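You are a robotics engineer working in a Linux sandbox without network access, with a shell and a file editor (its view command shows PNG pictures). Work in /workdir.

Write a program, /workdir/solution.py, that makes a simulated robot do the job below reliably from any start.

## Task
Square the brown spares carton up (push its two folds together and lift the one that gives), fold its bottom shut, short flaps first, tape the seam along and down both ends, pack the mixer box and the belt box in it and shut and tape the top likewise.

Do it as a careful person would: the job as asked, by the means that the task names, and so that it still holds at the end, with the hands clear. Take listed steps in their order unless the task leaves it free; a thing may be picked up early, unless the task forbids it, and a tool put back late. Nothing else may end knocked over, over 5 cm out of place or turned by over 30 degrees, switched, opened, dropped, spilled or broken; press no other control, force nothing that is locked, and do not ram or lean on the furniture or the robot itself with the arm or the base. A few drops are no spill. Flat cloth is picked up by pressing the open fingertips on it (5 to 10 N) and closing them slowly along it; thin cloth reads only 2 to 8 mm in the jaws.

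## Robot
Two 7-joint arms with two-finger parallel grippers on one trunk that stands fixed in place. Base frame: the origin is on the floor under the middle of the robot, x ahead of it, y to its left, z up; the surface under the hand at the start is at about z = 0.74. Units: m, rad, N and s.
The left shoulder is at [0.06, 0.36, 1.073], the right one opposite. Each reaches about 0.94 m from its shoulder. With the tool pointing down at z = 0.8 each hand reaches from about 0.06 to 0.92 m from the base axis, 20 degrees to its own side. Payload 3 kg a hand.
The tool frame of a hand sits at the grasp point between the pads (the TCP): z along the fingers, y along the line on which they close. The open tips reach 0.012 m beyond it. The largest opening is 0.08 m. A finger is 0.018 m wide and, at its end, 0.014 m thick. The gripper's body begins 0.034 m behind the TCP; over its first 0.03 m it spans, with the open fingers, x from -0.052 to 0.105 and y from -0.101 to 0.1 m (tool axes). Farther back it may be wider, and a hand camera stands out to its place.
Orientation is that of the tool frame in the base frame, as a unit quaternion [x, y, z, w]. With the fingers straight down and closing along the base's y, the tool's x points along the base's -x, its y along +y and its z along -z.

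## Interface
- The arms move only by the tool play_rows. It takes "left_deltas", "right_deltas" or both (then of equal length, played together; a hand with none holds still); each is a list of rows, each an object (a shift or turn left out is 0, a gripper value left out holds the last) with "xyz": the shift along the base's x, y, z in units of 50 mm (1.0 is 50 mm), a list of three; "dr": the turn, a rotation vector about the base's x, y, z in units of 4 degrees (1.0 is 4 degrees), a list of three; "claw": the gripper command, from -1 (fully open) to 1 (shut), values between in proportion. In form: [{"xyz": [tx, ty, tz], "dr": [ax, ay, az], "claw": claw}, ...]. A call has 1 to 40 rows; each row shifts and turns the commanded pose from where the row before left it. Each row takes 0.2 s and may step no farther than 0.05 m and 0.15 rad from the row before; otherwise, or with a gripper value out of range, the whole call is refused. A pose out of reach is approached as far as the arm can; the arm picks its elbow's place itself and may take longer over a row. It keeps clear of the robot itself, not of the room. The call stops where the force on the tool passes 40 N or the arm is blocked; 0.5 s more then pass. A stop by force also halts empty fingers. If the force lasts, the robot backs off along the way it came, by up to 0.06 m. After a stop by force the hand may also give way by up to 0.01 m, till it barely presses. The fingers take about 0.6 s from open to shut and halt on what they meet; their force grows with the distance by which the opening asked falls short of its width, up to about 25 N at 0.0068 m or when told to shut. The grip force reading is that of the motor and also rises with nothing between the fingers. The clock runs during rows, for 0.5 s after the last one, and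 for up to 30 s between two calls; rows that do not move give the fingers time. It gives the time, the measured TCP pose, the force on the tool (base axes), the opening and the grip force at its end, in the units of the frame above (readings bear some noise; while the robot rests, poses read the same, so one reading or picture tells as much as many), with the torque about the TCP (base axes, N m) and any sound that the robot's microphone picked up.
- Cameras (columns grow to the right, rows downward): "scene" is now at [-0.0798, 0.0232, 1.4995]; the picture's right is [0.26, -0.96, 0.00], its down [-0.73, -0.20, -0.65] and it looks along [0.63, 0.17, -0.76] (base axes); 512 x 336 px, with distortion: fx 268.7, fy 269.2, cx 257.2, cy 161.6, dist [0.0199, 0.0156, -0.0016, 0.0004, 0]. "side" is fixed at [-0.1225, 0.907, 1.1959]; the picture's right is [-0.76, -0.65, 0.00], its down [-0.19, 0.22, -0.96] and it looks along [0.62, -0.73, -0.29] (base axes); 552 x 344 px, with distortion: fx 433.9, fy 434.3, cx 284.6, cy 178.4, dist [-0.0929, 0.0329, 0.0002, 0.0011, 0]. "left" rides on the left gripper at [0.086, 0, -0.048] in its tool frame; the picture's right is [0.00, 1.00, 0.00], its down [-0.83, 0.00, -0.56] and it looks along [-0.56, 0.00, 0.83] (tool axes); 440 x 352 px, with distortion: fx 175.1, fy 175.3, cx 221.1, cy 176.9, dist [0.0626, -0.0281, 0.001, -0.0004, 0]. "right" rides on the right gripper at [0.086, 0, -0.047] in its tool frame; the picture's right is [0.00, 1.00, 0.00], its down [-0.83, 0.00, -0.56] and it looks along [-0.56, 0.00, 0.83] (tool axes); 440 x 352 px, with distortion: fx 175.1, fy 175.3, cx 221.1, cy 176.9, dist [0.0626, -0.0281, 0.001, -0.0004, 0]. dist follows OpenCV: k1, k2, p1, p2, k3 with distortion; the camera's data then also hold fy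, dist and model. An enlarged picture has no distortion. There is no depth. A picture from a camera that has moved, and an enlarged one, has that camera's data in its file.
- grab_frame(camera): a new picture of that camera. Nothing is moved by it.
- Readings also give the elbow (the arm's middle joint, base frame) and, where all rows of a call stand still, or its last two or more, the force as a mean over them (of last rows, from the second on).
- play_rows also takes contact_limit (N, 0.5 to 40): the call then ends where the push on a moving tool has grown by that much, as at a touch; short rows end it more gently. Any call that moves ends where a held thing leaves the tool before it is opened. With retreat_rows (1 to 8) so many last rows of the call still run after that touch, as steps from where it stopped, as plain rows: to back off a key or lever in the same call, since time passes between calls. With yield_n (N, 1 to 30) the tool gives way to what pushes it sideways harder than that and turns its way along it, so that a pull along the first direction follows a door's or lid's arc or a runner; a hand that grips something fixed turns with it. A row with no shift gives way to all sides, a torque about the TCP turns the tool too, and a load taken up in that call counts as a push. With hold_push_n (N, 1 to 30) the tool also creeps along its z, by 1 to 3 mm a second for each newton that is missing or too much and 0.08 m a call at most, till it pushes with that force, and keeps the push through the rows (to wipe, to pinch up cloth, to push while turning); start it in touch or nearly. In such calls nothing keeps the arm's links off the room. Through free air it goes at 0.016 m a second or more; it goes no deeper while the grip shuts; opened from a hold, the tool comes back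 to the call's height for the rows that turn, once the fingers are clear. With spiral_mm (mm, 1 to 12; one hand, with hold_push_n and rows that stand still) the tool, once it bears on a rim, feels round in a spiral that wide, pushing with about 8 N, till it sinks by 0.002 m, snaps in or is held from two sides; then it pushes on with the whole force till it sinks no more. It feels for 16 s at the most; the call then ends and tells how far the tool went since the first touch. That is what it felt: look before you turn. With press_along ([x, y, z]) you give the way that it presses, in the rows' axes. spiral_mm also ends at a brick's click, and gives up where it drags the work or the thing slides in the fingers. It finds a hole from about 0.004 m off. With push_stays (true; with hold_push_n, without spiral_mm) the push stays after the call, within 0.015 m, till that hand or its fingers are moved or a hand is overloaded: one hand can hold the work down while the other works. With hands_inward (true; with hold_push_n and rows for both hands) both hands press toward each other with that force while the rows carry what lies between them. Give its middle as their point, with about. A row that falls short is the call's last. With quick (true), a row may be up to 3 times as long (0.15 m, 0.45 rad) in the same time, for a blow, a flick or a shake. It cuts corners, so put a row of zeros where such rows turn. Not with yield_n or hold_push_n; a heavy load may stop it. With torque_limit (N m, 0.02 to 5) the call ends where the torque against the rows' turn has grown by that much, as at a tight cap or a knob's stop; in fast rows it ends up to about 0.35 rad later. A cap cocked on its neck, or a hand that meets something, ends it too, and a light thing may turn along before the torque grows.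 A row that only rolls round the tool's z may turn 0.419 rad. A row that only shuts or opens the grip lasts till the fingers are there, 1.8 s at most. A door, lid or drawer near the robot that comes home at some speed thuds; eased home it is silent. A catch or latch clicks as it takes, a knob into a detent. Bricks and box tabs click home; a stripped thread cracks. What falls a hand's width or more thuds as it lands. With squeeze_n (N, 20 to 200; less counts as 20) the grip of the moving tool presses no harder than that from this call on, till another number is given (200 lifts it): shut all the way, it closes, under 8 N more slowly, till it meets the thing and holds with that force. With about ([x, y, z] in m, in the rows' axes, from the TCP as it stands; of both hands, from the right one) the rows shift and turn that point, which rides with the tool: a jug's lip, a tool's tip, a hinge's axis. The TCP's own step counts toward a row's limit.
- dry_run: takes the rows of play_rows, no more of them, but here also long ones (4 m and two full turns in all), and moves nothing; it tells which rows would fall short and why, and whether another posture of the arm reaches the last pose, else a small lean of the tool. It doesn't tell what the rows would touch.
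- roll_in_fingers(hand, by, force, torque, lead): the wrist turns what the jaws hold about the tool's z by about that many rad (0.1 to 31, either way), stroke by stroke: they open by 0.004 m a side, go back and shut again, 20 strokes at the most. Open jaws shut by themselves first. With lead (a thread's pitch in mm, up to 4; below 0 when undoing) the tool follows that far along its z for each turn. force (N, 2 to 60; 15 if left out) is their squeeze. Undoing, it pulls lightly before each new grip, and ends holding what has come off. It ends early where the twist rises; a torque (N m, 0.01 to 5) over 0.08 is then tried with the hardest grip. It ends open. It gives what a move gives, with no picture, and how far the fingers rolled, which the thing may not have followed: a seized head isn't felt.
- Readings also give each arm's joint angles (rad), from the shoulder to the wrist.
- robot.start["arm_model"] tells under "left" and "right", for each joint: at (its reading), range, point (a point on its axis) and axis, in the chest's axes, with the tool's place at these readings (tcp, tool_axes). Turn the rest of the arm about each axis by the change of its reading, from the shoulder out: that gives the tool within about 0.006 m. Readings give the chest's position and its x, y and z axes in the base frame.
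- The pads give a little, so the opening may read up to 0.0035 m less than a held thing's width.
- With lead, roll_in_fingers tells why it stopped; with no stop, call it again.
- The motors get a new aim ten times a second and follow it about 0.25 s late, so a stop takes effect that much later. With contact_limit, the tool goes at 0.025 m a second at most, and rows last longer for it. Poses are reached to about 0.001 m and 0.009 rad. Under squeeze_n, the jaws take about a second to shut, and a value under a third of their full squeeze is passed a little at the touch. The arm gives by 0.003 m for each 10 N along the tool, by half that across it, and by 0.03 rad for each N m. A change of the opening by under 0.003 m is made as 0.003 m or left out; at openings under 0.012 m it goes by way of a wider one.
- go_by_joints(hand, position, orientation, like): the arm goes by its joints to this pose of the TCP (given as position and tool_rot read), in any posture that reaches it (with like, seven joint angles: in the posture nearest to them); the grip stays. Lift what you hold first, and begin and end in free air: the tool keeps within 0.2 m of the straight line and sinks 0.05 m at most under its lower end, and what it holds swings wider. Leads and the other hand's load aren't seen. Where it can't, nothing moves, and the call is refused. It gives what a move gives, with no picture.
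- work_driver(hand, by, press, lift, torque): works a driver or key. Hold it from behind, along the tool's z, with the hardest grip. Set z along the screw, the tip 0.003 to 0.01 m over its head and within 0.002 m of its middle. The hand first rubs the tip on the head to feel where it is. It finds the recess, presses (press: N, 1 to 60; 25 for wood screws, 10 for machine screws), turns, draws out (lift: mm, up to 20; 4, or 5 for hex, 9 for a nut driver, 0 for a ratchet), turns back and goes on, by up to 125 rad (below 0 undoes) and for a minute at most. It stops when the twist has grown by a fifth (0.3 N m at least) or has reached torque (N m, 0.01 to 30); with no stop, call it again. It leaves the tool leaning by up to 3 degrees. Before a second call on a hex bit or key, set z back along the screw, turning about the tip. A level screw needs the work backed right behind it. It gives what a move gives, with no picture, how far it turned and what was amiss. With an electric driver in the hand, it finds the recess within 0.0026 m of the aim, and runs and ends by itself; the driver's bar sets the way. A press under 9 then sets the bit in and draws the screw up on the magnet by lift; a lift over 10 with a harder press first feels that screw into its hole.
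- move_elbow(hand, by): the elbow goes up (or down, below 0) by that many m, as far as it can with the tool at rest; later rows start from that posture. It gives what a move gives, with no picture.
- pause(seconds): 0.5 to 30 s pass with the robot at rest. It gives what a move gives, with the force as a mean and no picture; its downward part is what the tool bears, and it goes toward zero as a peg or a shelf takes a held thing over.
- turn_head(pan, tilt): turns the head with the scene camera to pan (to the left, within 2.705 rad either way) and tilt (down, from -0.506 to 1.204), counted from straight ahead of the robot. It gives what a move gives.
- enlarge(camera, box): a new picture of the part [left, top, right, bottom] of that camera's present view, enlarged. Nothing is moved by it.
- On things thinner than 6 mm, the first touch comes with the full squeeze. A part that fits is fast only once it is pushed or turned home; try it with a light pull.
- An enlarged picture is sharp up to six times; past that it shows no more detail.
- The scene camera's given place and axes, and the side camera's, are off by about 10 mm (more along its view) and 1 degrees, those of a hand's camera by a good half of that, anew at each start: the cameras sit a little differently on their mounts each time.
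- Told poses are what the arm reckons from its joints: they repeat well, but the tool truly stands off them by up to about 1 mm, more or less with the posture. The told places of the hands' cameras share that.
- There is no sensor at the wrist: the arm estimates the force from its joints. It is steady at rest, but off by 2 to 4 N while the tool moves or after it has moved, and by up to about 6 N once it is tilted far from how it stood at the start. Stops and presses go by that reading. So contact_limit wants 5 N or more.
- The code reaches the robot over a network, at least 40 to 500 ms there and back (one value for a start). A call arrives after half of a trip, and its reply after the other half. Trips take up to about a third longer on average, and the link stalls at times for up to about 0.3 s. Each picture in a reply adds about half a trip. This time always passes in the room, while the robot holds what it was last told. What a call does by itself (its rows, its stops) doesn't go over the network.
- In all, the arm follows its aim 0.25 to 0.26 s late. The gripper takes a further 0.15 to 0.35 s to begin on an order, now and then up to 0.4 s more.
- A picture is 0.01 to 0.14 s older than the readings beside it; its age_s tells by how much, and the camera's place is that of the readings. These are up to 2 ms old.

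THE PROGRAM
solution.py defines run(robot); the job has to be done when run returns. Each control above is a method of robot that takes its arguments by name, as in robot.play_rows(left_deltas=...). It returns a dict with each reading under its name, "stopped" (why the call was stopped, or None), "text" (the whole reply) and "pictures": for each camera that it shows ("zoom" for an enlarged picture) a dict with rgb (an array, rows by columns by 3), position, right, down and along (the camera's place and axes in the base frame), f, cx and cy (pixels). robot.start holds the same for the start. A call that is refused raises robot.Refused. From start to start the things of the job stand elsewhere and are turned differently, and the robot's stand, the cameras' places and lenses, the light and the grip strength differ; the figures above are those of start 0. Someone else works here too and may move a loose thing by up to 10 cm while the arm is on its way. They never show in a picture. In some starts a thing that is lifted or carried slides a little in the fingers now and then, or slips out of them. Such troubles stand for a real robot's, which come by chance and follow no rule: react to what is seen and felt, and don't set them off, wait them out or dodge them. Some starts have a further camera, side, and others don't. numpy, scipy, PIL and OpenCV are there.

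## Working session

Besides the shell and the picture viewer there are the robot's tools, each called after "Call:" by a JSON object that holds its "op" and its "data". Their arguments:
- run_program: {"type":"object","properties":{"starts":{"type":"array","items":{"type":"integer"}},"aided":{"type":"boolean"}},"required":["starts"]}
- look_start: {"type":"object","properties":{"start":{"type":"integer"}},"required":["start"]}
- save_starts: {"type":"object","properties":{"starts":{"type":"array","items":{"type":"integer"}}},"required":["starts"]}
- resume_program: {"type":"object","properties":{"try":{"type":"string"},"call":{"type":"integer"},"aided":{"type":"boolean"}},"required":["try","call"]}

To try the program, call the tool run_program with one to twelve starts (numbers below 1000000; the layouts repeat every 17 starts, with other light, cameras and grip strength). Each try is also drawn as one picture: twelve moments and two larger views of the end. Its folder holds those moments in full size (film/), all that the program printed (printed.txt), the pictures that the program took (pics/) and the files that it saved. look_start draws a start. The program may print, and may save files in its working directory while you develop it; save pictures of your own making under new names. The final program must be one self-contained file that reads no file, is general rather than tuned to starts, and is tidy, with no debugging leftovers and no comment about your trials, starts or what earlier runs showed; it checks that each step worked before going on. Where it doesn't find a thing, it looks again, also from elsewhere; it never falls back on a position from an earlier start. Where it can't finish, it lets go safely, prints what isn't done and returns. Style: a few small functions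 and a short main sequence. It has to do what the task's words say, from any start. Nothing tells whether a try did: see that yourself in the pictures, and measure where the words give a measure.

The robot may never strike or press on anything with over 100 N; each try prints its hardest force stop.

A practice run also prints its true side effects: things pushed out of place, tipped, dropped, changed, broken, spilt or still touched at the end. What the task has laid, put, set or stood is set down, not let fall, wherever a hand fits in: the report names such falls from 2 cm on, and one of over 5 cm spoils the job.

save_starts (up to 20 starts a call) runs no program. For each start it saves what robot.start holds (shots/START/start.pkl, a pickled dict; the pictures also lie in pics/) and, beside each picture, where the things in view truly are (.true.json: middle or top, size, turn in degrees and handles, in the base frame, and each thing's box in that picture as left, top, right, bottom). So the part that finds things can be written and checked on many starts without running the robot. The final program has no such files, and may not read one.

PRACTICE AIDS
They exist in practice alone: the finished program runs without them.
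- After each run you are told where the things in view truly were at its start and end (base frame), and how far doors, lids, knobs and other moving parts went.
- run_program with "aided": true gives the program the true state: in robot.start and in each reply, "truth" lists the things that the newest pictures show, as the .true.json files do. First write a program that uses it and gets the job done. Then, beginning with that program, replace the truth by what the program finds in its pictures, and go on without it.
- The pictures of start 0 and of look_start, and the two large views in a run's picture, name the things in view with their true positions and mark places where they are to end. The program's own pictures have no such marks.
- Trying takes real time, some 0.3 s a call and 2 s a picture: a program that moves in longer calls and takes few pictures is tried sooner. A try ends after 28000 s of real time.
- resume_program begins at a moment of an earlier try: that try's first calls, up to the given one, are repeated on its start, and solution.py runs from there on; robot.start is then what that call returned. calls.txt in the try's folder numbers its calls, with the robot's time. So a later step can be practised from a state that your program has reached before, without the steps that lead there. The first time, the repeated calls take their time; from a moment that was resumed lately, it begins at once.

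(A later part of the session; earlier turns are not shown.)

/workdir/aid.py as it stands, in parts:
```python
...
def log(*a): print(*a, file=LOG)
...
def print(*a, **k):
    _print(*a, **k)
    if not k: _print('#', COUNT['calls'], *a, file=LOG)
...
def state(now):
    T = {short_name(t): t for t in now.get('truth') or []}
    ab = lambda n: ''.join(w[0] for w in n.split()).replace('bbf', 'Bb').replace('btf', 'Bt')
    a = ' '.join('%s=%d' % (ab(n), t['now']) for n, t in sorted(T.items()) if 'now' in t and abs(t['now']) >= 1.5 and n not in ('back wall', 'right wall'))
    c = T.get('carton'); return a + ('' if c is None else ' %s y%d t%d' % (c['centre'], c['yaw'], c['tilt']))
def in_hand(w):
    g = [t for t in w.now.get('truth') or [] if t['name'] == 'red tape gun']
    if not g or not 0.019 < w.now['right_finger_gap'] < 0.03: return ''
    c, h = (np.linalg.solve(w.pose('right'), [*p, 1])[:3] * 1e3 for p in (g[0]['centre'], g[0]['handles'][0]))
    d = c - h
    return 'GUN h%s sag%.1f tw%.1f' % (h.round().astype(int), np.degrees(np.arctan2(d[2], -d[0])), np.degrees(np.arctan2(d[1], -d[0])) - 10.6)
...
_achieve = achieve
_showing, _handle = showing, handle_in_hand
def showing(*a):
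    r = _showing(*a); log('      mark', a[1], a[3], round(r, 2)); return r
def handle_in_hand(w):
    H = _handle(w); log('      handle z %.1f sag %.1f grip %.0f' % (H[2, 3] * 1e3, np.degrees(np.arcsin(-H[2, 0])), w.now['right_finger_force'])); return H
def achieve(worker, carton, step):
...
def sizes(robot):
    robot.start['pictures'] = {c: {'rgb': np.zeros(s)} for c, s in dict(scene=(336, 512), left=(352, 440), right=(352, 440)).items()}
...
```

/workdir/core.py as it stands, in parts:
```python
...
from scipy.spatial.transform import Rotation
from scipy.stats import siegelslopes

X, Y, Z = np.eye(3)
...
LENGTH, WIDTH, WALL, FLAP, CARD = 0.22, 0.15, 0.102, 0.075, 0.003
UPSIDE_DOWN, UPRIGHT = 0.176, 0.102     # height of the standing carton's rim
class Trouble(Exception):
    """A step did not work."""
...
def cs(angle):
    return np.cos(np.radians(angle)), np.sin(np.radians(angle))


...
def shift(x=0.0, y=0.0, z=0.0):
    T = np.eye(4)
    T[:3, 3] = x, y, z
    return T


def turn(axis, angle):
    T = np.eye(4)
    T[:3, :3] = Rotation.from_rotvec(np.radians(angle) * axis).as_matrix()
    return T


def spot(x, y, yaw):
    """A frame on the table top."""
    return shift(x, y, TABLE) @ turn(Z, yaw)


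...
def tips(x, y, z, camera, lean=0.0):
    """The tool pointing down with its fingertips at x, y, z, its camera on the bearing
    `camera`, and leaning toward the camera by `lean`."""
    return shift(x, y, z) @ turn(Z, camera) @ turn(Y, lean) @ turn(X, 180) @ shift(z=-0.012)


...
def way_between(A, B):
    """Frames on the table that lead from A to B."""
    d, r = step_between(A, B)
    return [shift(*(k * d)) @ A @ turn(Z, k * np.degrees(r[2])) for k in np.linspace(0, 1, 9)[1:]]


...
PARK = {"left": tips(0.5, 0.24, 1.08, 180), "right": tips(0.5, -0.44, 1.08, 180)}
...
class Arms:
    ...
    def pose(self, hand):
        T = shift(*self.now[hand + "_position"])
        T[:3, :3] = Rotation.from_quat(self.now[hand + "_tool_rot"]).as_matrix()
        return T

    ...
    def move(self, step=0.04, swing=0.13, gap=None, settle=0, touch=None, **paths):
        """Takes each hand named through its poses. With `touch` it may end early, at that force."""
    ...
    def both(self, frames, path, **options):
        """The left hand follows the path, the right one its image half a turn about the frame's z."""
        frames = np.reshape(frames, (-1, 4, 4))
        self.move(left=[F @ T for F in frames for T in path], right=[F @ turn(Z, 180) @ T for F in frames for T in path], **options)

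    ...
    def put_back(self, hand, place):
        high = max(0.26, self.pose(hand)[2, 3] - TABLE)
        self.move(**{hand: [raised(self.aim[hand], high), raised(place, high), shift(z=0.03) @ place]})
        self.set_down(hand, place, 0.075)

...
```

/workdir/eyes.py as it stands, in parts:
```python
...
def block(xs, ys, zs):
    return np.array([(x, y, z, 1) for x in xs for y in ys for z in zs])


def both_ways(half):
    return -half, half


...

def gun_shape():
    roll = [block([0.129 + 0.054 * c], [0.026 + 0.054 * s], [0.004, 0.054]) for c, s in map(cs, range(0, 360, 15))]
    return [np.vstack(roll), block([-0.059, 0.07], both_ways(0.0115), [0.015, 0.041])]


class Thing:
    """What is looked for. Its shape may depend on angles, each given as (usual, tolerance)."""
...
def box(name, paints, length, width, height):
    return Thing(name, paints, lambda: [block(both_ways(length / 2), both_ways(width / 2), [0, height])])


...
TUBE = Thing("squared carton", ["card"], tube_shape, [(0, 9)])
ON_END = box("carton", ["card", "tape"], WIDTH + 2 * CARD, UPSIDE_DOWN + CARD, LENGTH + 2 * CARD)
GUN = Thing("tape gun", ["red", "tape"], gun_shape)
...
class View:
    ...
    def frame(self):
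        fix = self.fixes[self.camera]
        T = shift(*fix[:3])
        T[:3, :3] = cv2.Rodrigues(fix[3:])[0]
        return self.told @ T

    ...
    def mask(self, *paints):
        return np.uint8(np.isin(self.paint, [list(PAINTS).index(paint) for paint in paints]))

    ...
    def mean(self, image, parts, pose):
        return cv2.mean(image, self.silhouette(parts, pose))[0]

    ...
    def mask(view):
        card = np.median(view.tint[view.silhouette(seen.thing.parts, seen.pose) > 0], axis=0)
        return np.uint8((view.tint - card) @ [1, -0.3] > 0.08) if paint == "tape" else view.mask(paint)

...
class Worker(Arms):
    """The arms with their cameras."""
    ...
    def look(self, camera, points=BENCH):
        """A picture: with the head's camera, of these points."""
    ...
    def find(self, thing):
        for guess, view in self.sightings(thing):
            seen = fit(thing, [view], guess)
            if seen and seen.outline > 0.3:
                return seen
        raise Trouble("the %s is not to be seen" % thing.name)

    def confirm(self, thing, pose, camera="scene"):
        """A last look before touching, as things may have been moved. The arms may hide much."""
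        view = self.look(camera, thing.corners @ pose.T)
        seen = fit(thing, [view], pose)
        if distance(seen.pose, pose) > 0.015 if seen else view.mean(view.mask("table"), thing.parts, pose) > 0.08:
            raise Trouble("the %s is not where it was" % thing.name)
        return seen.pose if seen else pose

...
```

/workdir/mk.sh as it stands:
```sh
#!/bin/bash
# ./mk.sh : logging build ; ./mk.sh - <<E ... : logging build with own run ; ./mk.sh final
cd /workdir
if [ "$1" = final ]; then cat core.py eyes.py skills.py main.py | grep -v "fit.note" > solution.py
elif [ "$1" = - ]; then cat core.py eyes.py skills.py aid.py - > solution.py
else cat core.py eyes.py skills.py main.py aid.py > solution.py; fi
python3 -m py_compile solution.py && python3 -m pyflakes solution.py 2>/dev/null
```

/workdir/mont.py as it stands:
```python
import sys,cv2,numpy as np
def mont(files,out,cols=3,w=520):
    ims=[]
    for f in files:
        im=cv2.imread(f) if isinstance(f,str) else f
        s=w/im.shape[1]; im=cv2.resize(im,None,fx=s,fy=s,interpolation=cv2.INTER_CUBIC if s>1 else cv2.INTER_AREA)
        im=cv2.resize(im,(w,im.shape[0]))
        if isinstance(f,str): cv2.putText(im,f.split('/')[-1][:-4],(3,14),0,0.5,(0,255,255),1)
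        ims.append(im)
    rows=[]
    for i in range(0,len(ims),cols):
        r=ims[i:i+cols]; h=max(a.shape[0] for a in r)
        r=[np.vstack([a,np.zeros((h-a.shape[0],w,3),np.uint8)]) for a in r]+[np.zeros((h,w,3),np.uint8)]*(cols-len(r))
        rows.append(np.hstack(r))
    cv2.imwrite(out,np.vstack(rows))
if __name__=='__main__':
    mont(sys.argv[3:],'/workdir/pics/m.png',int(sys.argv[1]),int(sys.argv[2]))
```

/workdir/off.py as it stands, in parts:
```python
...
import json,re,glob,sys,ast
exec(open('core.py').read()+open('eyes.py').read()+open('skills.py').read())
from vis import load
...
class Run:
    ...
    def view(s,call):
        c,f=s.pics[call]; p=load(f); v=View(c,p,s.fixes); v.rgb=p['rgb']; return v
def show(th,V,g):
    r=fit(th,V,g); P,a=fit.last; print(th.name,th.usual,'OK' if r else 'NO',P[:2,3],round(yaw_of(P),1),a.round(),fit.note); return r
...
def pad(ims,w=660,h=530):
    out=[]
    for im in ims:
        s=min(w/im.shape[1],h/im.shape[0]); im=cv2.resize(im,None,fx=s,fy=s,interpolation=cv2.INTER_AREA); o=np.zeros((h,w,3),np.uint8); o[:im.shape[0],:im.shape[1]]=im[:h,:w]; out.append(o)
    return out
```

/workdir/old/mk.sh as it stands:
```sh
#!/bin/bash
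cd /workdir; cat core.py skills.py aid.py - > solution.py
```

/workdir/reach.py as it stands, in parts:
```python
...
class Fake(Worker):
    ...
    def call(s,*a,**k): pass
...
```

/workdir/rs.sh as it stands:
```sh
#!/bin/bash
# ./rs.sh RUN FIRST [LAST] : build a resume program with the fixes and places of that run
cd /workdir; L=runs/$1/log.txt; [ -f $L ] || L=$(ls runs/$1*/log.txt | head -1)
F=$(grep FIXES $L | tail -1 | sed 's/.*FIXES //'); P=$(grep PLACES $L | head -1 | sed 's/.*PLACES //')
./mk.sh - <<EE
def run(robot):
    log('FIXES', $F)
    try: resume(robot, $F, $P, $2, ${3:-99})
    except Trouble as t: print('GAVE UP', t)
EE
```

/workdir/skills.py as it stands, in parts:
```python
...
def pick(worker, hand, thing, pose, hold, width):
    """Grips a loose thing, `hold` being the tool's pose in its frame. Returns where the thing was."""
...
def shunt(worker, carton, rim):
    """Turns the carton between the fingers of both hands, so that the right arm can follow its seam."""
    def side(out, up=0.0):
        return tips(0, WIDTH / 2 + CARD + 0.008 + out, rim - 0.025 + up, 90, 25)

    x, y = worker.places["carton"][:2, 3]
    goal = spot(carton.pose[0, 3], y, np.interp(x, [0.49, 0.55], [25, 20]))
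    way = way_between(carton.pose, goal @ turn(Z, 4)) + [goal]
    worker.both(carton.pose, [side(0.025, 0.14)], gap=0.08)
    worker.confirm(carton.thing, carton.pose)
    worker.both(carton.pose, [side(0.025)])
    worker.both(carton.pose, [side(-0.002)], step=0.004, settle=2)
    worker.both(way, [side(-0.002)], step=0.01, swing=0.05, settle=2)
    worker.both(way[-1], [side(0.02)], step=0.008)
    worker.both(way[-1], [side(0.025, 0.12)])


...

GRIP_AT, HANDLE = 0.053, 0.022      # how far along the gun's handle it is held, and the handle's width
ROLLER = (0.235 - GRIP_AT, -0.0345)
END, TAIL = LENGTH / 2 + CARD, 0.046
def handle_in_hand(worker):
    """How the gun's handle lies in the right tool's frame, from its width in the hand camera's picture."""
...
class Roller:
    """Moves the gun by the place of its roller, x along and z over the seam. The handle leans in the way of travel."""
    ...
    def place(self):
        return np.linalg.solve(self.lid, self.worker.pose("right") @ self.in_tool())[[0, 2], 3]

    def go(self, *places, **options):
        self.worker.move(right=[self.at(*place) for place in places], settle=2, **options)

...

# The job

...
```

```bash
cd /workdir; ./mk.sh - <<'E'
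def run(robot):
    sizes(robot); w = Worker(robot)
    w.call('grab_frame', camera='scene')
    lid = spot(.5485, -.0565, 19.8) @ shift(z=UPSIDE_DOWN + CARD)
    r = Roller(w, lid, 0); r.lever[0] = 0.19; r.slip = turn(Y, 5.3)
    def reset(x):
        w.sounds = ''
        r.go((x, 0.06, -5), (0.08, 0.17, -5), step=0.03); s = w.sounds
        r.go((x, 0.06, -5), step=0.03); log('## reset', s[:30], '/', w.sounds[:30])
    for lean in (-5, -20):
      for skew in (-1, 1, 3, 5, 7, 9):
        r.skew = skew
        try:
            r.go((END + 0.026, -TAIL, lean), step=0.02); w.sounds = ''; t0 = np.array(w.now['right_wrist_torque'])
            d = 0.001 + 0.025 * abs(np.sin(np.radians(skew - 2.6)))
            r.go((END + d, -TAIL, lean), (END + d, 0.01 - TAIL, lean), step=0.003)
        except Trouble as t: log('## trouble', t); continue
        log('## lean', lean, 'skew', skew, 'at %.1f' % (1e3 * (r.place()[0] - END)), (np.array(w.now['right_wrist_torque']) - t0) @ lid[:3, :3], w.now['right_force'], w.now['right_finger_gap'], in_hand(w), w.sounds[:20], state(w.now)[-40:])
        caught = 'rip' in w.sounds
        r.go((END + 0.026, 0.01 - TAIL, lean), step=0.01)
        if caught: reset(END + 0.026)
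E
```

```text
(no output)
```

Call:
{"op": "resume_program", "data": {"try": "050_start17", "call": 163, "aided": true}}

```text
start 17: the program ran to its end; ended at 515 s after 57 calls; force stops 0; side effects: sc carton back bottom is still touched; sc carton front bottom is still touched; sc gun is still touched; picture: runs/061_start17/film.png
truly, at the start (base frame, m): brown spares carton middle [0.586, -0.001, 0.742], turned -15.0 degrees; mixer box middle [0.657, 0.243, 0.759], turned -178.0 degrees; brown spares carton inside top [0.575, -0.044, 0.818], turned -15.0 degrees; belt box middle [0.441, 0.292, 0.757], turned 155.0 degrees; red tape gun middle [0.54, -0.276, 0.769], turned 8.0 degrees; brown spares carton left bottom flap middle [0.531, -0.074, 0.748], turned to 0.0 degrees (shut 90.0, open 0.0); brown spares carton front bottom flap middle [0.564, -0.087, 0.742], turned to 0.0 degrees (shut 90.0, open 0.0); brown spares carton left wall middle [0.553, 0.008, 0.748], turned to 2.0 degrees (shut 90.0, open 0.0); brown spares carton back bottom flap middle [0.708, -0.126, 0.751], turned to 0.0 degrees (shut 90.0, open 0.0); brown spares carton back wall middle [0.731, -0.04, 0.751], turned to 178.0 degrees (shut 90.0, open 0.0); brown spares carton left top flap middle [0.574, 0.09, 0.748], turned to 0.0 degrees (shut 90.0, open 0.0); brown spares carton front top flap middle [0.609, 0.085, 0.742], turned to 0.0 degrees (shut 90.0, open 0.0); brown spares carton back top flap middle [0.754, 0.046, 0.751], turned to 0.0 degrees (shut 90.0, open 0.0)
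truly, at the end (base frame, m): brown spares carton middle [0.571, -0.13, 0.866], turned 20.0 degrees; mixer box middle [0.659, 0.397, 0.759], turned 90.0 degrees; brown spares carton inside top [0.545, -0.057, 0.911], turned 20.0 degrees; belt box middle [0.44, 0.397, 0.757], turned 90.0 degrees; brown spares carton left bottom flap middle [0.479, -0.083, 0.913], turned to 90.1 degrees (shut 90.0, open 0.0); brown spares carton front bottom flap middle [0.558, -0.094, 0.917], turned to 90.3 degrees (shut 90.0, open 0.0); brown spares carton back bottom flap middle [0.538, -0.019, 0.917], turned to 90.3 degrees (shut 90.0, open 0.0); brown spares carton left wall middle [0.443, -0.094, 0.866], turned to 87.4 degrees (shut 90.0, open 0.0); red tape gun middle [0.741, 0.003, 1.11], turned -173.0 degrees; brown spares carton back wall middle [0.525, 0.017, 0.866], turned to 92.6 degrees (shut 90.0, open 0.0); brown spares carton right bottom flap middle [0.617, -0.03, 0.913], turned to 90.0 degrees (shut 90.0, open 0.0); brown spares carton left top flap middle [0.443, -0.094, 0.781], turned to -0.0 degrees (shut 90.0, open 0.0); brown spares carton back top flap middle [0.525, 0.017, 0.778], turned to 0.3 degrees (shut 90.0, open 0.0); brown spares carton right wall middle [0.653, -0.018, 0.866], turned to 87.4 degrees (shut 90.0, open 0.0); brown spares carton right top flap middle [0.653, -0.018, 0.782], turned to -0.0 degrees (shut 90.0, open 0.0); leaflet middle [1.021, 0.044, 0.873], turned -92.0 degrees
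truly, parts that move: brown spares carton left bottom flap turns from 90 (shut) to 0 (open) degrees: 0 at the start, 0 to 90.2 on the way, 90.1 at the end; brown spares carton front bottom flap turns from 90 (shut) to 0 (open) degrees: 0 at the start, 0 to 90.3 on the way, 90.3 at the end; brown spares carton left wall turns from 90 (shut) to 0 (open) degrees: 2 at the start, 2 to 87.4 on the way, 87.4 at the end; brown spares carton back bottom flap turns from 90 (shut) to 0 (open) degrees: 0 at the start, 0 to 90.3 on the way, 90.3 at the end; brown spares carton back wall turns from 90 (shut) to 0 (open) degrees: 178 at the start, 92.6 to 178 on the way, 92.6 at the end; brown spares carton left top flap turns from 90 (shut) to 0 (open) degrees: 0 at the start, 0 to 0 on the way, -0 at the end; brown spares carton front top flap turns from 90 (shut) to 0 (open) degrees: 0 at the start, 0 to 0 on the way, 0 at the end; brown spares carton back top flap turns from 90 (shut) to 0 (open) degrees: 0 at the start, 0 to 0.5 on the way, 0.3 at the end
```

```bash
cd /workdir; grep '##' runs/061*/log.txt | cut -c1-220
```

```text
## lean -5 skew -1 at 7.4 [-0.138 -0.737 -0.26 ] [2.3, 1.6, -4.0] 0.0221 GUN h[45 -2 -4] sag4.9 tw1.4 rip, rip 87 rbf=90 [0.571, -0.129, 0.867] y20 t90
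## reset snap / snap
## lean -5 skew 1 at 6.6 [-0.07  -0.697 -0.08 ] [3.2, 0.9, -4.1] 0.0221 GUN h[45 -1 -3] sag4.5 tw1.2 rip, rip 87 rbf=90 [0.571, -0.129, 0.867] y20 t90
## reset snap / snap
## lean -5 skew 3 at 6.0 [ 0.06  -0.808 -0.09 ] [3.5, 1.2, -4.8] 0.0224 GUN h[44 -1 -3] sag4.7 tw1.2 rip 87 rbf=90 [0.571, -0.129, 0.867] y20 t90
## reset snap / snap
## lean -5 skew 5 at 6.9 [-0.06  -0.786 -0.22 ] [2.9, 0.5, -4.3] 0.0221 GUN h[44 -1 -3] sag4.5 tw1.3 rip 87 rbf=90 [0.571, -0.129, 0.867] y20 t90
## reset snap / snap
## lean -5 skew 7 at 8.2 [ 0.104 -0.686 -0.3  ] [2.4, 0.3, -4.7] 0.0221 GUN h[44 -1 -4] sag5.3 tw0.7 rip 87 rbf=90 [0.571, -0.129, 0.866] y20 t90
## reset snap / snap
## lean -5 skew 9 at 9.6 [ 0.125 -0.746 -0.25 ] [3.0, 2.1, -4.8] 0.0221 GUN h[43  0 -3] sag5.1 tw0.6 rip 87 rbf=90 [0.571, -0.129, 0.866] y20 t90
## reset snap / snap
## trouble a pose was out of reach
## lean -20 skew 1 at 6.7 [-0.154 -0.635  0.06 ] [3.6, 1.5, -4.4] 0.0224 GUN h[42 -1 -4] sag5.0 tw1.8 rip 87 rbf=90 [0.571, -0.129, 0.866] y20 t90
## reset snap / snap
## lean -20 skew 3 at 5.5 [ 0.038 -0.779 -0.11 ] [3.0, 0.8, -5.0] 0.0224 GUN h[41 -2 -4] sag5.3 tw2.5 rip 87 rbf=90 [0.571, -0.129, 0.866] y20 t90
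## reset snap / snap
## lean -20 skew 5 at 6.6 [ 0.201 -0.476 -0.14 ] [3.6, 2.0, -5.1] 0.0224 GUN h[40 -1 -3] sag4.9 tw2.1 rip 87 rbf=90 [0.571, -0.129, 0.866] y20 t90
## reset snap / snap
## lean -20 skew 7 at 7.4 [-0.007 -0.699 -0.06 ] [4.3, 1.6, -4.9] 0.0224 GUN h[41 -1 -4] sag5.3 tw1.7 rip =87 rbf=90 [0.571, -0.13, 0.866] y20 t90
## reset snap / snap
## lean -20 skew 9 at 8.1 [ 0.026 -0.519 -0.2  ] [2.8, 1.6, -5.2] 0.0224 GUN h[39 -1 -4] sag5.3 tw1.6 rip =87 rbf=90 [0.571, -0.13, 0.866] y20 t90
## reset snap / snap
```

```bash
cd /workdir
cat > t.py <<'E'
from off import *
R=Run('053')
ims=[]
for c in (34,37,70,73,115,118):
    v=R.view(c); im=v.rgb[...,::-1].copy(); print(im.shape, v.f)
    cn,_=cv2.findContours(v.mask('red'),cv2.RETR_LIST,cv2.CHAIN_APPROX_NONE); cv2.drawContours(im,cn,-1,(0,255,0),1)
    ims.append(im)
ims=pad(ims,560,450)
cv2.imwrite('pics/m.png',np.vstack([np.hstack(ims[0::2]),np.hstack(ims[1::2])]))
E
python3 t.py
```

```text
(351, 440, 3) 163.8
(351, 440, 3) 163.8
(351, 440, 3) 163.8
(351, 440, 3) 163.8
(351, 440, 3) 163.8
(351, 440, 3) 163.8
```

View /workdir/pics/m.png

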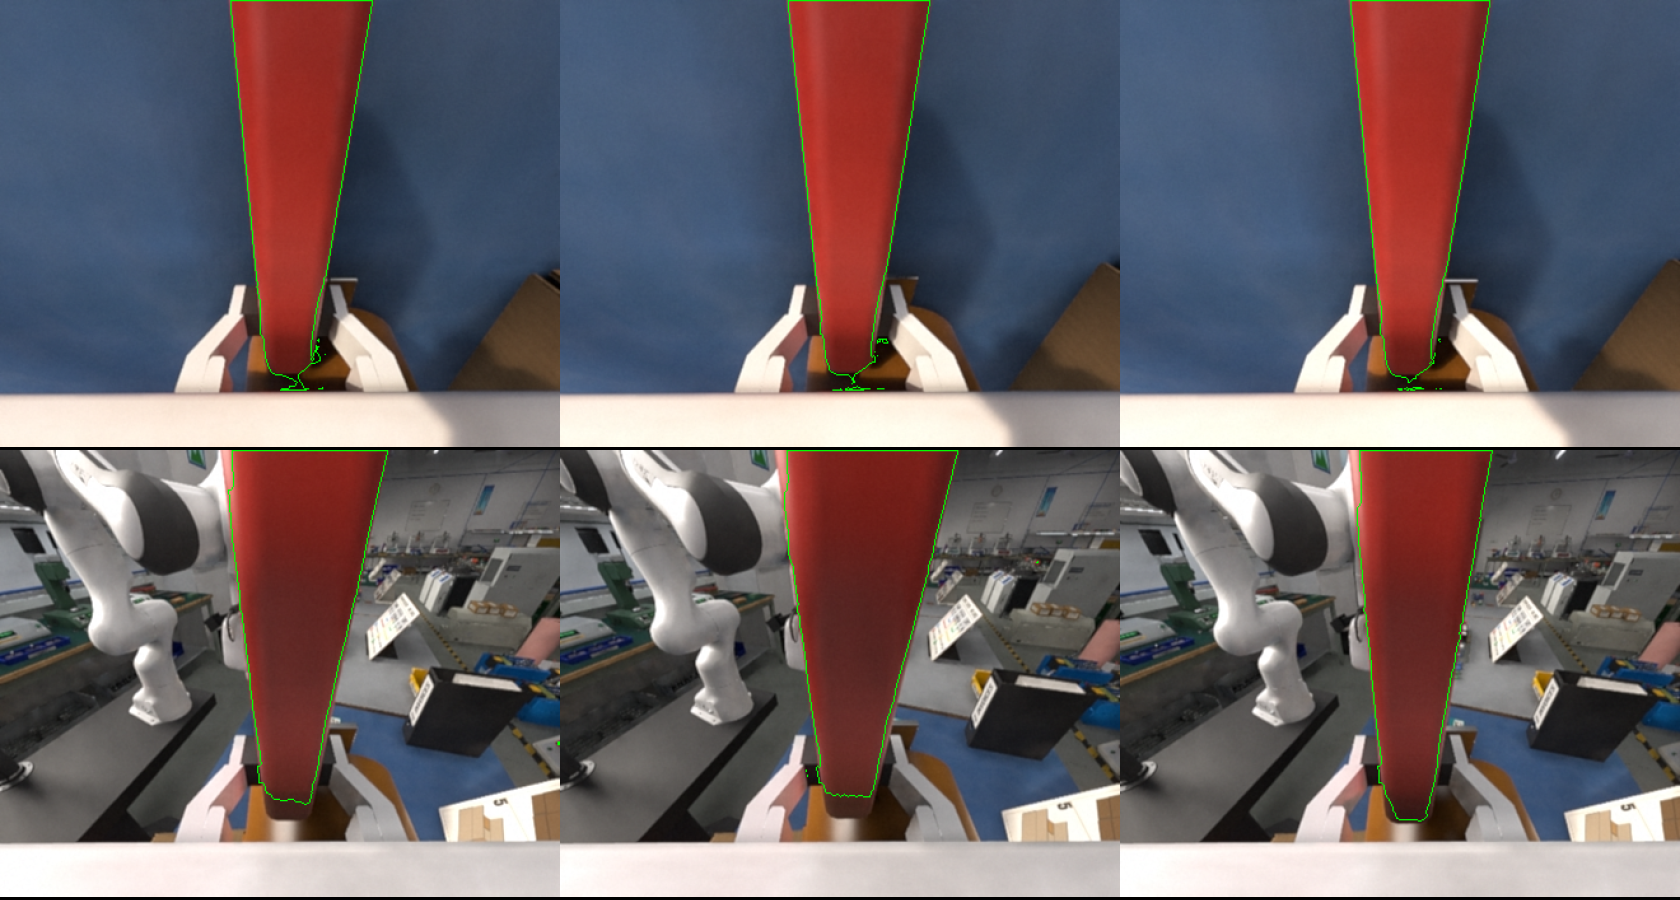

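```bash
cd /workdir; cat > t.py <<'E'
from off import *
R=Run('053')
def sag(v,thr,r0,r1):
    rows=np.arange(r0,r1)
    patches=cv2.connectedComponents(np.uint8(v.tint[rows,:,0]>thr),connectivity=4)[1]
    w=np.median((patches==np.median(patches[:,int(v.middle[0])])).sum(1))
    d=v.f*HANDLE/w; y=(rows.mean()-v.middle[1])/v.f*d
    x,z=0.086-0.83*y-0.56*d,-0.047-0.56*y+0.83*d
    return x,z,w
for c in (34,37,70,73):
    v=R.view(c); print(c, np.round(v.tint[70,165:200,0],1), np.round(v.tint[70,275:305,0],1))
for thr in (0.2,0.3,0.4,0.6):
  for r0,r1 in ((20,60),(50,90),(90,130)):
    o=[]
    for a,b in ((34,37),(70,73),(115,118),(151,154)):
        p,q=sag(R.view(a),thr,r0,r1),sag(R.view(b),thr,r0,r1)
        o.append(np.degrees(np.arctan2(p[1]+.012,p[0])-np.arctan2(q[1]+.012,q[0])))
    print(thr,r0,np.array(o).round(1),np.array(p))
E
python3 t.py; grep -E "GUN" runs/053*/log.txt | sed -E 's/ +/ /g' | awk '{print $1}' | tr '\n' ' ' | cut -c1-300; grep -E "^(33|35|36|69|71|72|114|116|117|150|152|153) " runs/053*/log.txt | grep -o "^[0-9]* \|GUN.*tw[-0-9.]*" | tr '\n' ' '
```

```text
34 [0.  0.  0.  0.  0.  0.  0.  0.  0.  0.  0.  0.  0.  0.  0.  0.  0.  0.  0.  0.1 0.4 0.7 0.9 1.2 1.4 1.5 1.5 1.5 1.5 1.5 1.5 1.5 1.5 1.4 1.4] [1.4 1.4 1.4 1.3 1.2 1.1 0.8 0.5 0.2 0.1 0.  0.  0.  0.  0.  0.  0.  0.  0.  0.  0.  0.  0.  0.  0.  0.  0.  0.  0.  0. ]
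37 [0.3 0.3 0.3 0.3 0.3 0.3 0.3 0.3 0.3 0.3 0.3 0.3 0.3 0.3 0.4 0.5 0.7 0.9 1.  1.1 1.2 1.2 1.2 1.2 1.3 1.3 1.3 1.4 1.4 1.4 1.4 1.4 1.4 1.4 1.4] [1.4 1.4 1.4 1.4 1.4 1.4 1.4 1.4 1.4 1.3 1.3 1.2 1.2 1.  0.8 0.5 0.4 0.3 0.3 0.3 0.3 0.3 0.3 0.3 0.3 0.3 0.3 0.3 0.3 0.3]
70 [0.  0.  0.  0.  0.  0.  0.  0.  0.  0.  0.  0.  0.  0.  0.  0.  0.  0.1 0.2 0.5 0.8 1.  1.2 1.4 1.5 1.5 1.5 1.5 1.5 1.5 1.5 1.5 1.4 1.4 1.3] [ 1.4  1.3  1.3  1.1  0.9  0.6  0.3  0.1  0.   0.  -0.  -0.   0.   0.   0.   0.   0.   0.   0.   0.   0.   0.   0.   0.   0.   0.   0.   0.   0.   0. ]
73 [0.3 0.3 0.3 0.3 0.3 0.3 0.3 0.3 0.3 0.3 0.3 0.4 0.5 0.7 0.9 1.  1.1 1.2 1.2 1.2 1.2 1.3 1.3 1.4 1.4 1.4 1.4 1.4 1.4 1.4 1.4 1.4 1.4 1.4 1.4] [1.5 1.5 1.5 1.5 1.5 1.5 1.4 1.4 1.4 1.4 1.4 1.4 1.4 1.4 1.3 1.3 1.3 1.2 1.2 1.  0.8 0.5 0.4 0.3 0.3 0.3 0.3 0.3 0.3 0.3]
0.2 20 [21.2 21.3 21.7 21.7] [  0.091  -0.002 105.   ]
0.2 50 [22.1 22.3 22.7 22.7] [ 0.086 -0.002 97.   ]
0.2 90 [22.8 22.8 23.  23. ] [ 0.077 -0.003 87.   ]
0.3 20 [13.1 15.4 12.1 12. ] [  0.091  -0.002 104.   ]
0.3 50 [16.  19.1 19.  16.4] [ 0.086 -0.002 95.5  ]
0.3 90 [11.5 17.4  9.7  9.7] [ 0.077 -0.003 86.5  ]
0.4 20 [3.7 5.8 0.5 0.4] [  0.091  -0.001 103.   ]
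0.4 50 [4.2 5.9 0.9 0.8] [ 0.086 -0.001 95.   ]
0.4 90 [4.  5.6 0.2 0.4] [ 0.077 -0.002 85.   ]
0.6 20 [3.5 5.9 0.  0.1] [  0.091  -0.001 101.5  ]
0.6 50 [3.6 5.8 0.3 0.5] [ 0.086 -0.001 93.5  ]
0.6 90 [ 3.6  5.7 -0.2 -0.6] [ 0.077 -0.002 84.5  ]
33 35 36 39 40 41 42 43 44 45 46 47 48 49 50 51 69 71 72 75 76 77 78 79 80 81 82 83 84 85 86 87 88 89 90 91 92 93 94 95 96 114 116 117 120 121 122 123 124 125 126 127 128 129 130 131 132 150 152 153 156 157 158 159 160 161 162 163 164 165 166 167 168 169 170 171 172 173 174 175 176 177 178 179 
33  GUN h[51  1 -1] sag-0.2 tw-0.5 35  GUN h[52  1 -4] sag3.2 tw-0.0 36  GUN h[51  0 -4] sag3.4 tw-0.1 69  GUN h[52  0 -1] sag-0.4 tw-0.0 71  GUN h[53  0 -7] sag5.3 tw-0.1 72  GUN h[53  0 -5] sag5.1 tw-0.2 114  GUN h[52  0 -1] sag-1.0 tw-0.2 116  GUN h[51  0 -1] sag-1.0 tw-0.3 117  GUN h[52  0 -1] sag-0.6 tw-0.1 150  GUN h[51  1  0] sag-0.4 tw-0.5 152  GUN h[52  0 -1] sag-0.1 tw-0.1 153  GUN h[52  0  0] sag-0.3 tw-0.0 
```

```bash
cd /workdir; cp skills.py old/skills_061.py; cp eyes.py old/eyes_061.py; python3 - <<'E'
s=open('skills.py').read()
a=s.index('GRIP_AT, HANDLE ='); b=s.index('# The job')
new='''GRIP_AT, HANDLE = 0.055, 0.022      # how far along the gun's handle it is held, and the handle's width
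END, TAIL = LENGTH / 2 + CARD, 0.046


def handle_slope(worker):
    """The angle at which the gun's handle leaves the pads, from its width under the right hand's camera."""
    view, row = worker.look("right"), 40
    patches = cv2.connectedComponents(np.uint8(view.tint[row - 20:row + 20, :, 0] > 0.65), connectivity=4)[1]
    width = np.median((patches == max(1, np.median(patches[:, int(view.middle[0])]))).sum(1))
    if not 0.4 < width / view.f < 1.2:
        raise Trouble("the gun is not in the hand")
    point = np.array([0, row - view.middle[1], view.f, width / HANDLE])
    x, _, z, _ = np.linalg.solve(worker.pose("right"), view.frame() @ point / point[3])
    return -np.degrees(np.arctan2(z + 0.012, x))


class Roller:
    """Moves the gun by the place of its roller, x along and z over the seam. The handle leans in the way of travel.
    The arm and the grip give, so the roller presses by being sent deeper than the card."""
    RADIUS = 0.0105

    def __init__(self, worker, lid):
        self.worker, self.lid, self.length, self.sag = worker, lid, 0.235 - GRIP_AT, 0.0

    def in_tool(self):
        return turn(Y, self.sag) @ shift(-self.length, -0.0345)

    def at(self, x, z, lean):
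        roller = self.lid @ shift(x, 0, z) @ turn(Y, -lean) @ turn(X, -90) @ turn(Z, -90)
        return roller @ np.linalg.inv(self.in_tool())

    def place(self):
        return np.linalg.solve(self.lid, self.worker.pose("right") @ self.in_tool())[[0, 2], 3]

    def go(self, *places, step=0.003, **options):
        self.worker.move(right=[self.at(*place) for place in places], step=step, **options)

    def far(self, z, depth):
        return END + self.RADIUS - depth, z, -3

    def top(self, x, lean=-5):
        return x, self.RADIUS - 0.005, lean

    def near(self, z, depth, lean=52):
        return depth - END - self.RADIUS, z, lean

    def catch(self):
        """Rolls up the far wall, starting anew and harder till the tape is heard to pay out."""
        for depth in (0.01, 0.012, 0.015):
            self.go(self.far(-TAIL, -0.014), step=0.02)
            self.worker.sounds = ""
            self.go(self.far(-TAIL, depth), self.far(0.01 - TAIL, depth + 0.001))
            if "rip" in self.worker.sounds:
                return self.go(self.far(-0.002, depth + 0.005), step=0.004)
            self.go(self.far(0.01 - TAIL, -0.014), step=0.008)
        raise Trouble("the tape does not catch")

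    def feel_top(self, x):
        """Presses on the seam and learns the gun's length from it."""
        for _ in range(4):
            self.go(self.top(x), settle=2)
            off = self.place()[1] - self.RADIUS
            self.length += off
            if abs(off) < 0.0012:
                return
        raise Trouble("the roller does not meet the carton")

    def cut(self):
        """Tips the gun till its blade parts the tape."""
        self.worker.sounds = ""
        for lean in range(47, 30, -3):
            c, s = cs(90 - lean)
            self.go(self.near(-TAIL, 0.012 - max(0, 0.0255 * s - 0.013 * c - 0.012), lean), swing=0.03, settle=1)
            if "snap" in self.worker.sounds:
                break
        self.go(self.near(-TAIL, -0.03, lean), step=0.005)

    def leave(self):
        x, z = self.place()
        back = self.lid @ shift(0.03 * np.sign(x) * (z < 0)) @ np.linalg.solve(self.lid, self.worker.aim["right"])
        self.worker.move(right=[back, shift(z=0.08 - min(z, 0.08)) @ back, self.at(np.clip(x, -0.05, 0.1), 0.1, 0)], step=0.03)


def run_tape(worker, roller):
    """The left hand holds the long flaps down while the gun runs up the far end, along the seam and down the near end."""
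    clamp, steady = roller.lid @ tips(-0.06, 0, 0, 180, 12), roller.lid @ tips(0.02, 0.06, 0, 90, 35)
    roller.go((END + 0.027, 0.1, 0), (END + 0.027, 0.02, 0), step=0.04)
    worker.move(left=[shift(z=0.06) @ PARK["left"], shift(z=0.122) @ clamp, shift(z=0.057) @ clamp], gap=0.065)
    worker.move(left=[shift(z=-0.005) @ clamp], step=0.008, settle=2)
    roller.catch()
    roller.go((END - 0.004, 0.006, -5), (END - 0.008, 0.01, -5), (END - 0.015, 0.0095, -5), (END - 0.02, 0.007, -5))
    roller.feel_top(END - 0.023)
    roller.go(roller.top(0.07), step=0.005)
    worker.move(left=[shift(z=0.062) @ clamp, shift(z=0.065) @ steady, shift(z=0.015) @ steady], step=0.03)
    worker.move(left=[shift(z=-0.002) @ steady], step=0.004, settle=2)
    roller.go(roller.top(0.006 - END, 0), step=0.006)
    roller.go((-END - 0.004, 0.006, 15), (-END - 0.011, 0.001, 30), (-END - 0.0115, -0.006, 52), swing=0.04)
    roller.go(roller.near(-0.01, 0.007), roller.near(-TAIL, 0.011))
    roller.cut()


def tape_seam(worker, carton, rim):
    hold, roller = tips(GRIP_AT, 0, 0.015, 180), Roller(worker, carton.pose @ shift(z=rim + CARD))
    home = worker.places.setdefault("gun", pick(worker, "right", GUN, worker.find(GUN).pose, hold, HANDLE))
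    slope, grasp = handle_slope(worker), worker.aim["right"]
    worker.move(right=[shift(z=(rim + 0.16) * k * k) @ grasp for k in np.linspace(0.05, 1, 20)])
    roller.go((0.05, 0.1, 0), step=0.02, swing=0.08, settle=2)
    roller.sag = handle_slope(worker) - slope
    worker.confirm(carton.thing, carton.pose)
    try:
        run_tape(worker, roller)
    finally:
        roller.leave()
    worker.move(left=[shift(z=0.085) @ worker.aim["left"], PARK["left"]])
    worker.put_back("right", home @ hold)
    del worker.places["gun"]


'''
s=s[:a]+new+s[b:]
s=s.replace('''    way = way_between(carton.pose, goal @ turn(Z, 4)) + [goal]
''','''    way = way_between(carton.pose, goal)
''').replace('''    worker.both(carton.pose, [side(-0.002)], step=0.004, settle=2)
    worker.both(way, [side(-0.002)], step=0.01, swing=0.05, settle=2)''','''    worker.both(carton.pose, [side(0.0015)], step=0.004, settle=2)
    worker.both(way, [side(0.0015)], step=0.01, swing=0.05, settle=2)''')
open('skills.py','w').write(s)
e=open('eyes.py').read()
e=e.replace('''def gun_shape():''','''def end_shape(skew):
    part = block(both_ways(WIDTH / 2 + CARD), both_ways((UPSIDE_DOWN + CARD) / 2), [0, LENGTH + 2 * CARD])
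    return [part + np.outer(part[:, 2] - LENGTH / 2, [np.radians(skew), 0, 0, 0])]


def gun_shape():''')
e=e.replace('''ON_END = box("carton", ["card", "tape"], WIDTH + 2 * CARD, UPSIDE_DOWN + CARD, LENGTH + 2 * CARD)''','''ON_END = Thing("carton", ["card", "tape"], end_shape, [(0, 9)])''')
open('eyes.py','w').write(e)
c=open('core.py').read().replace('from scipy.stats import siegelslopes\n',''); open('core.py','w').write(c)
a=open('aid.py').read()
a=a.replace('''showing, handle_in_hand''','''showing, handle_slope''').replace('''def handle_in_hand(w):
    H = _handle(w); log('      handle z %.1f sag %.1f grip %.0f' % (H[2, 3] * 1e3, np.degrees(np.arcsin(-H[2, 0])), w.now['right_finger_force'])); return H''','''def handle_slope(w):
    H = _handle(w); log('      handle slope %.1f grip %.0f' % (H, w.now['right_finger_force'])); return H''')
open('aid.py','w').write(a)
E
cat > t.py <<'E'
from off import *
R=Run('060')
V=[R.view(c) for c in (23,25,26)]
show(ON_END,V,spot(.54,-.109,-68.1))
E
python3 t.py; ./rs.sh 050_start17 4 5
```

```text
carton [0] OK [ 0.539 -0.111] -68.6 [2.] (369, 0.76, 0.01, 49761, 0.38)
```

Call:
{"op": "resume_program", "data": {"try": "050_start17", "call": 133, "aided": true}}

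```text
start 17: the program ran to its end; ended at 478 s after 69 calls; force stops 0; side effects: none; picture: runs/062_start17/film.png
truly, at the start (base frame, m): brown spares carton middle [0.586, -0.001, 0.742], turned -15.0 degrees; mixer box middle [0.657, 0.243, 0.759], turned -178.0 degrees; brown spares carton inside top [0.575, -0.044, 0.818], turned -15.0 degrees; belt box middle [0.441, 0.292, 0.757], turned 155.0 degrees; red tape gun middle [0.54, -0.276, 0.769], turned 8.0 degrees; brown spares carton left bottom flap middle [0.531, -0.074, 0.748], turned to 0.0 degrees (shut 90.0, open 0.0); brown spares carton front bottom flap middle [0.564, -0.087, 0.742], turned to 0.0 degrees (shut 90.0, open 0.0); brown spares carton left wall middle [0.553, 0.008, 0.748], turned to 2.0 degrees (shut 90.0, open 0.0); brown spares carton back bottom flap middle [0.708, -0.126, 0.751], turned to 0.0 degrees (shut 90.0, open 0.0); brown spares carton back wall middle [0.731, -0.04, 0.751], turned to 178.0 degrees (shut 90.0, open 0.0); brown spares carton left top flap middle [0.574, 0.09, 0.748], turned to 0.0 degrees (shut 90.0, open 0.0); brown spares carton front top flap middle [0.609, 0.085, 0.742], turned to 0.0 degrees (shut 90.0, open 0.0); brown spares carton back top flap middle [0.754, 0.046, 0.751], turned to 0.0 degrees (shut 90.0, open 0.0)
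truly, at the end (base frame, m): brown spares carton middle [0.568, -0.13, 0.866], turned 19.0 degrees; mixer box middle [0.659, 0.397, 0.759], turned 90.0 degrees; brown spares carton inside top [0.543, -0.057, 0.911], turned 19.0 degrees; belt box middle [0.44, 0.397, 0.757], turned 90.0 degrees; brown spares carton back bottom flap middle [0.536, -0.019, 0.917], turned to 90.3 degrees (shut 90.0, open 0.0); brown spares carton back wall middle [0.523, 0.017, 0.866], turned to 92.6 degrees (shut 90.0, open 0.0); brown spares carton right bottom flap middle [0.615, -0.03, 0.913], turned to 90.0 degrees (shut 90.0, open 0.0); red tape gun middle [0.539, -0.283, 0.769], turned 10.0 degrees; brown spares carton left bottom flap middle [0.477, -0.082, 0.913], turned to 90.1 degrees (shut 90.0, open 0.0); brown spares carton right wall middle [0.651, -0.019, 0.866], turned to 87.4 degrees (shut 90.0, open 0.0); brown spares carton front bottom flap middle [0.555, -0.094, 0.917], turned to 90.3 degrees (shut 90.0, open 0.0); brown spares carton back top flap middle [0.523, 0.017, 0.778], turned to 0.4 degrees (shut 90.0, open 0.0); brown spares carton left wall middle [0.44, -0.093, 0.866], turned to 87.4 degrees (shut 90.0, open 0.0); brown spares carton front top flap middle [0.568, -0.129, 0.778], turned to 1.0 degrees (shut 90.0, open 0.0)
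truly, parts that move: brown spares carton left bottom flap turns from 90 (shut) to 0 (open) degrees: 0 at the start, 0 to 90.2 on the way, 90.1 at the end; brown spares carton front bottom flap turns from 90 (shut) to 0 (open) degrees: 0 at the start, 0 to 90.3 on the way, 90.3 at the end; brown spares carton left wall turns from 90 (shut) to 0 (open) degrees: 2 at the start, 2 to 89.9 on the way, 87.4 at the end; brown spares carton back bottom flap turns from 90 (shut) to 0 (open) degrees: 0 at the start, 0 to 90.3 on the way, 90.3 at the end; brown spares carton back wall turns from 90 (shut) to 0 (open) degrees: 178 at the start, 90.1 to 178 on the way, 92.6 at the end; brown spares carton left top flap turns from 90 (shut) to 0 (open) degrees: 0 at the start, 0 to 0 on the way, -0 at the end; brown spares carton front top flap turns from 90 (shut) to 0 (open) degrees: 0 at the start, 0 to 1.7 on the way, 1 at the end; brown spares carton back top flap turns from 90 (shut) to 0 (open) degrees: 0 at the start, -0.6 to 0.5 on the way, 0.4 at the end
```

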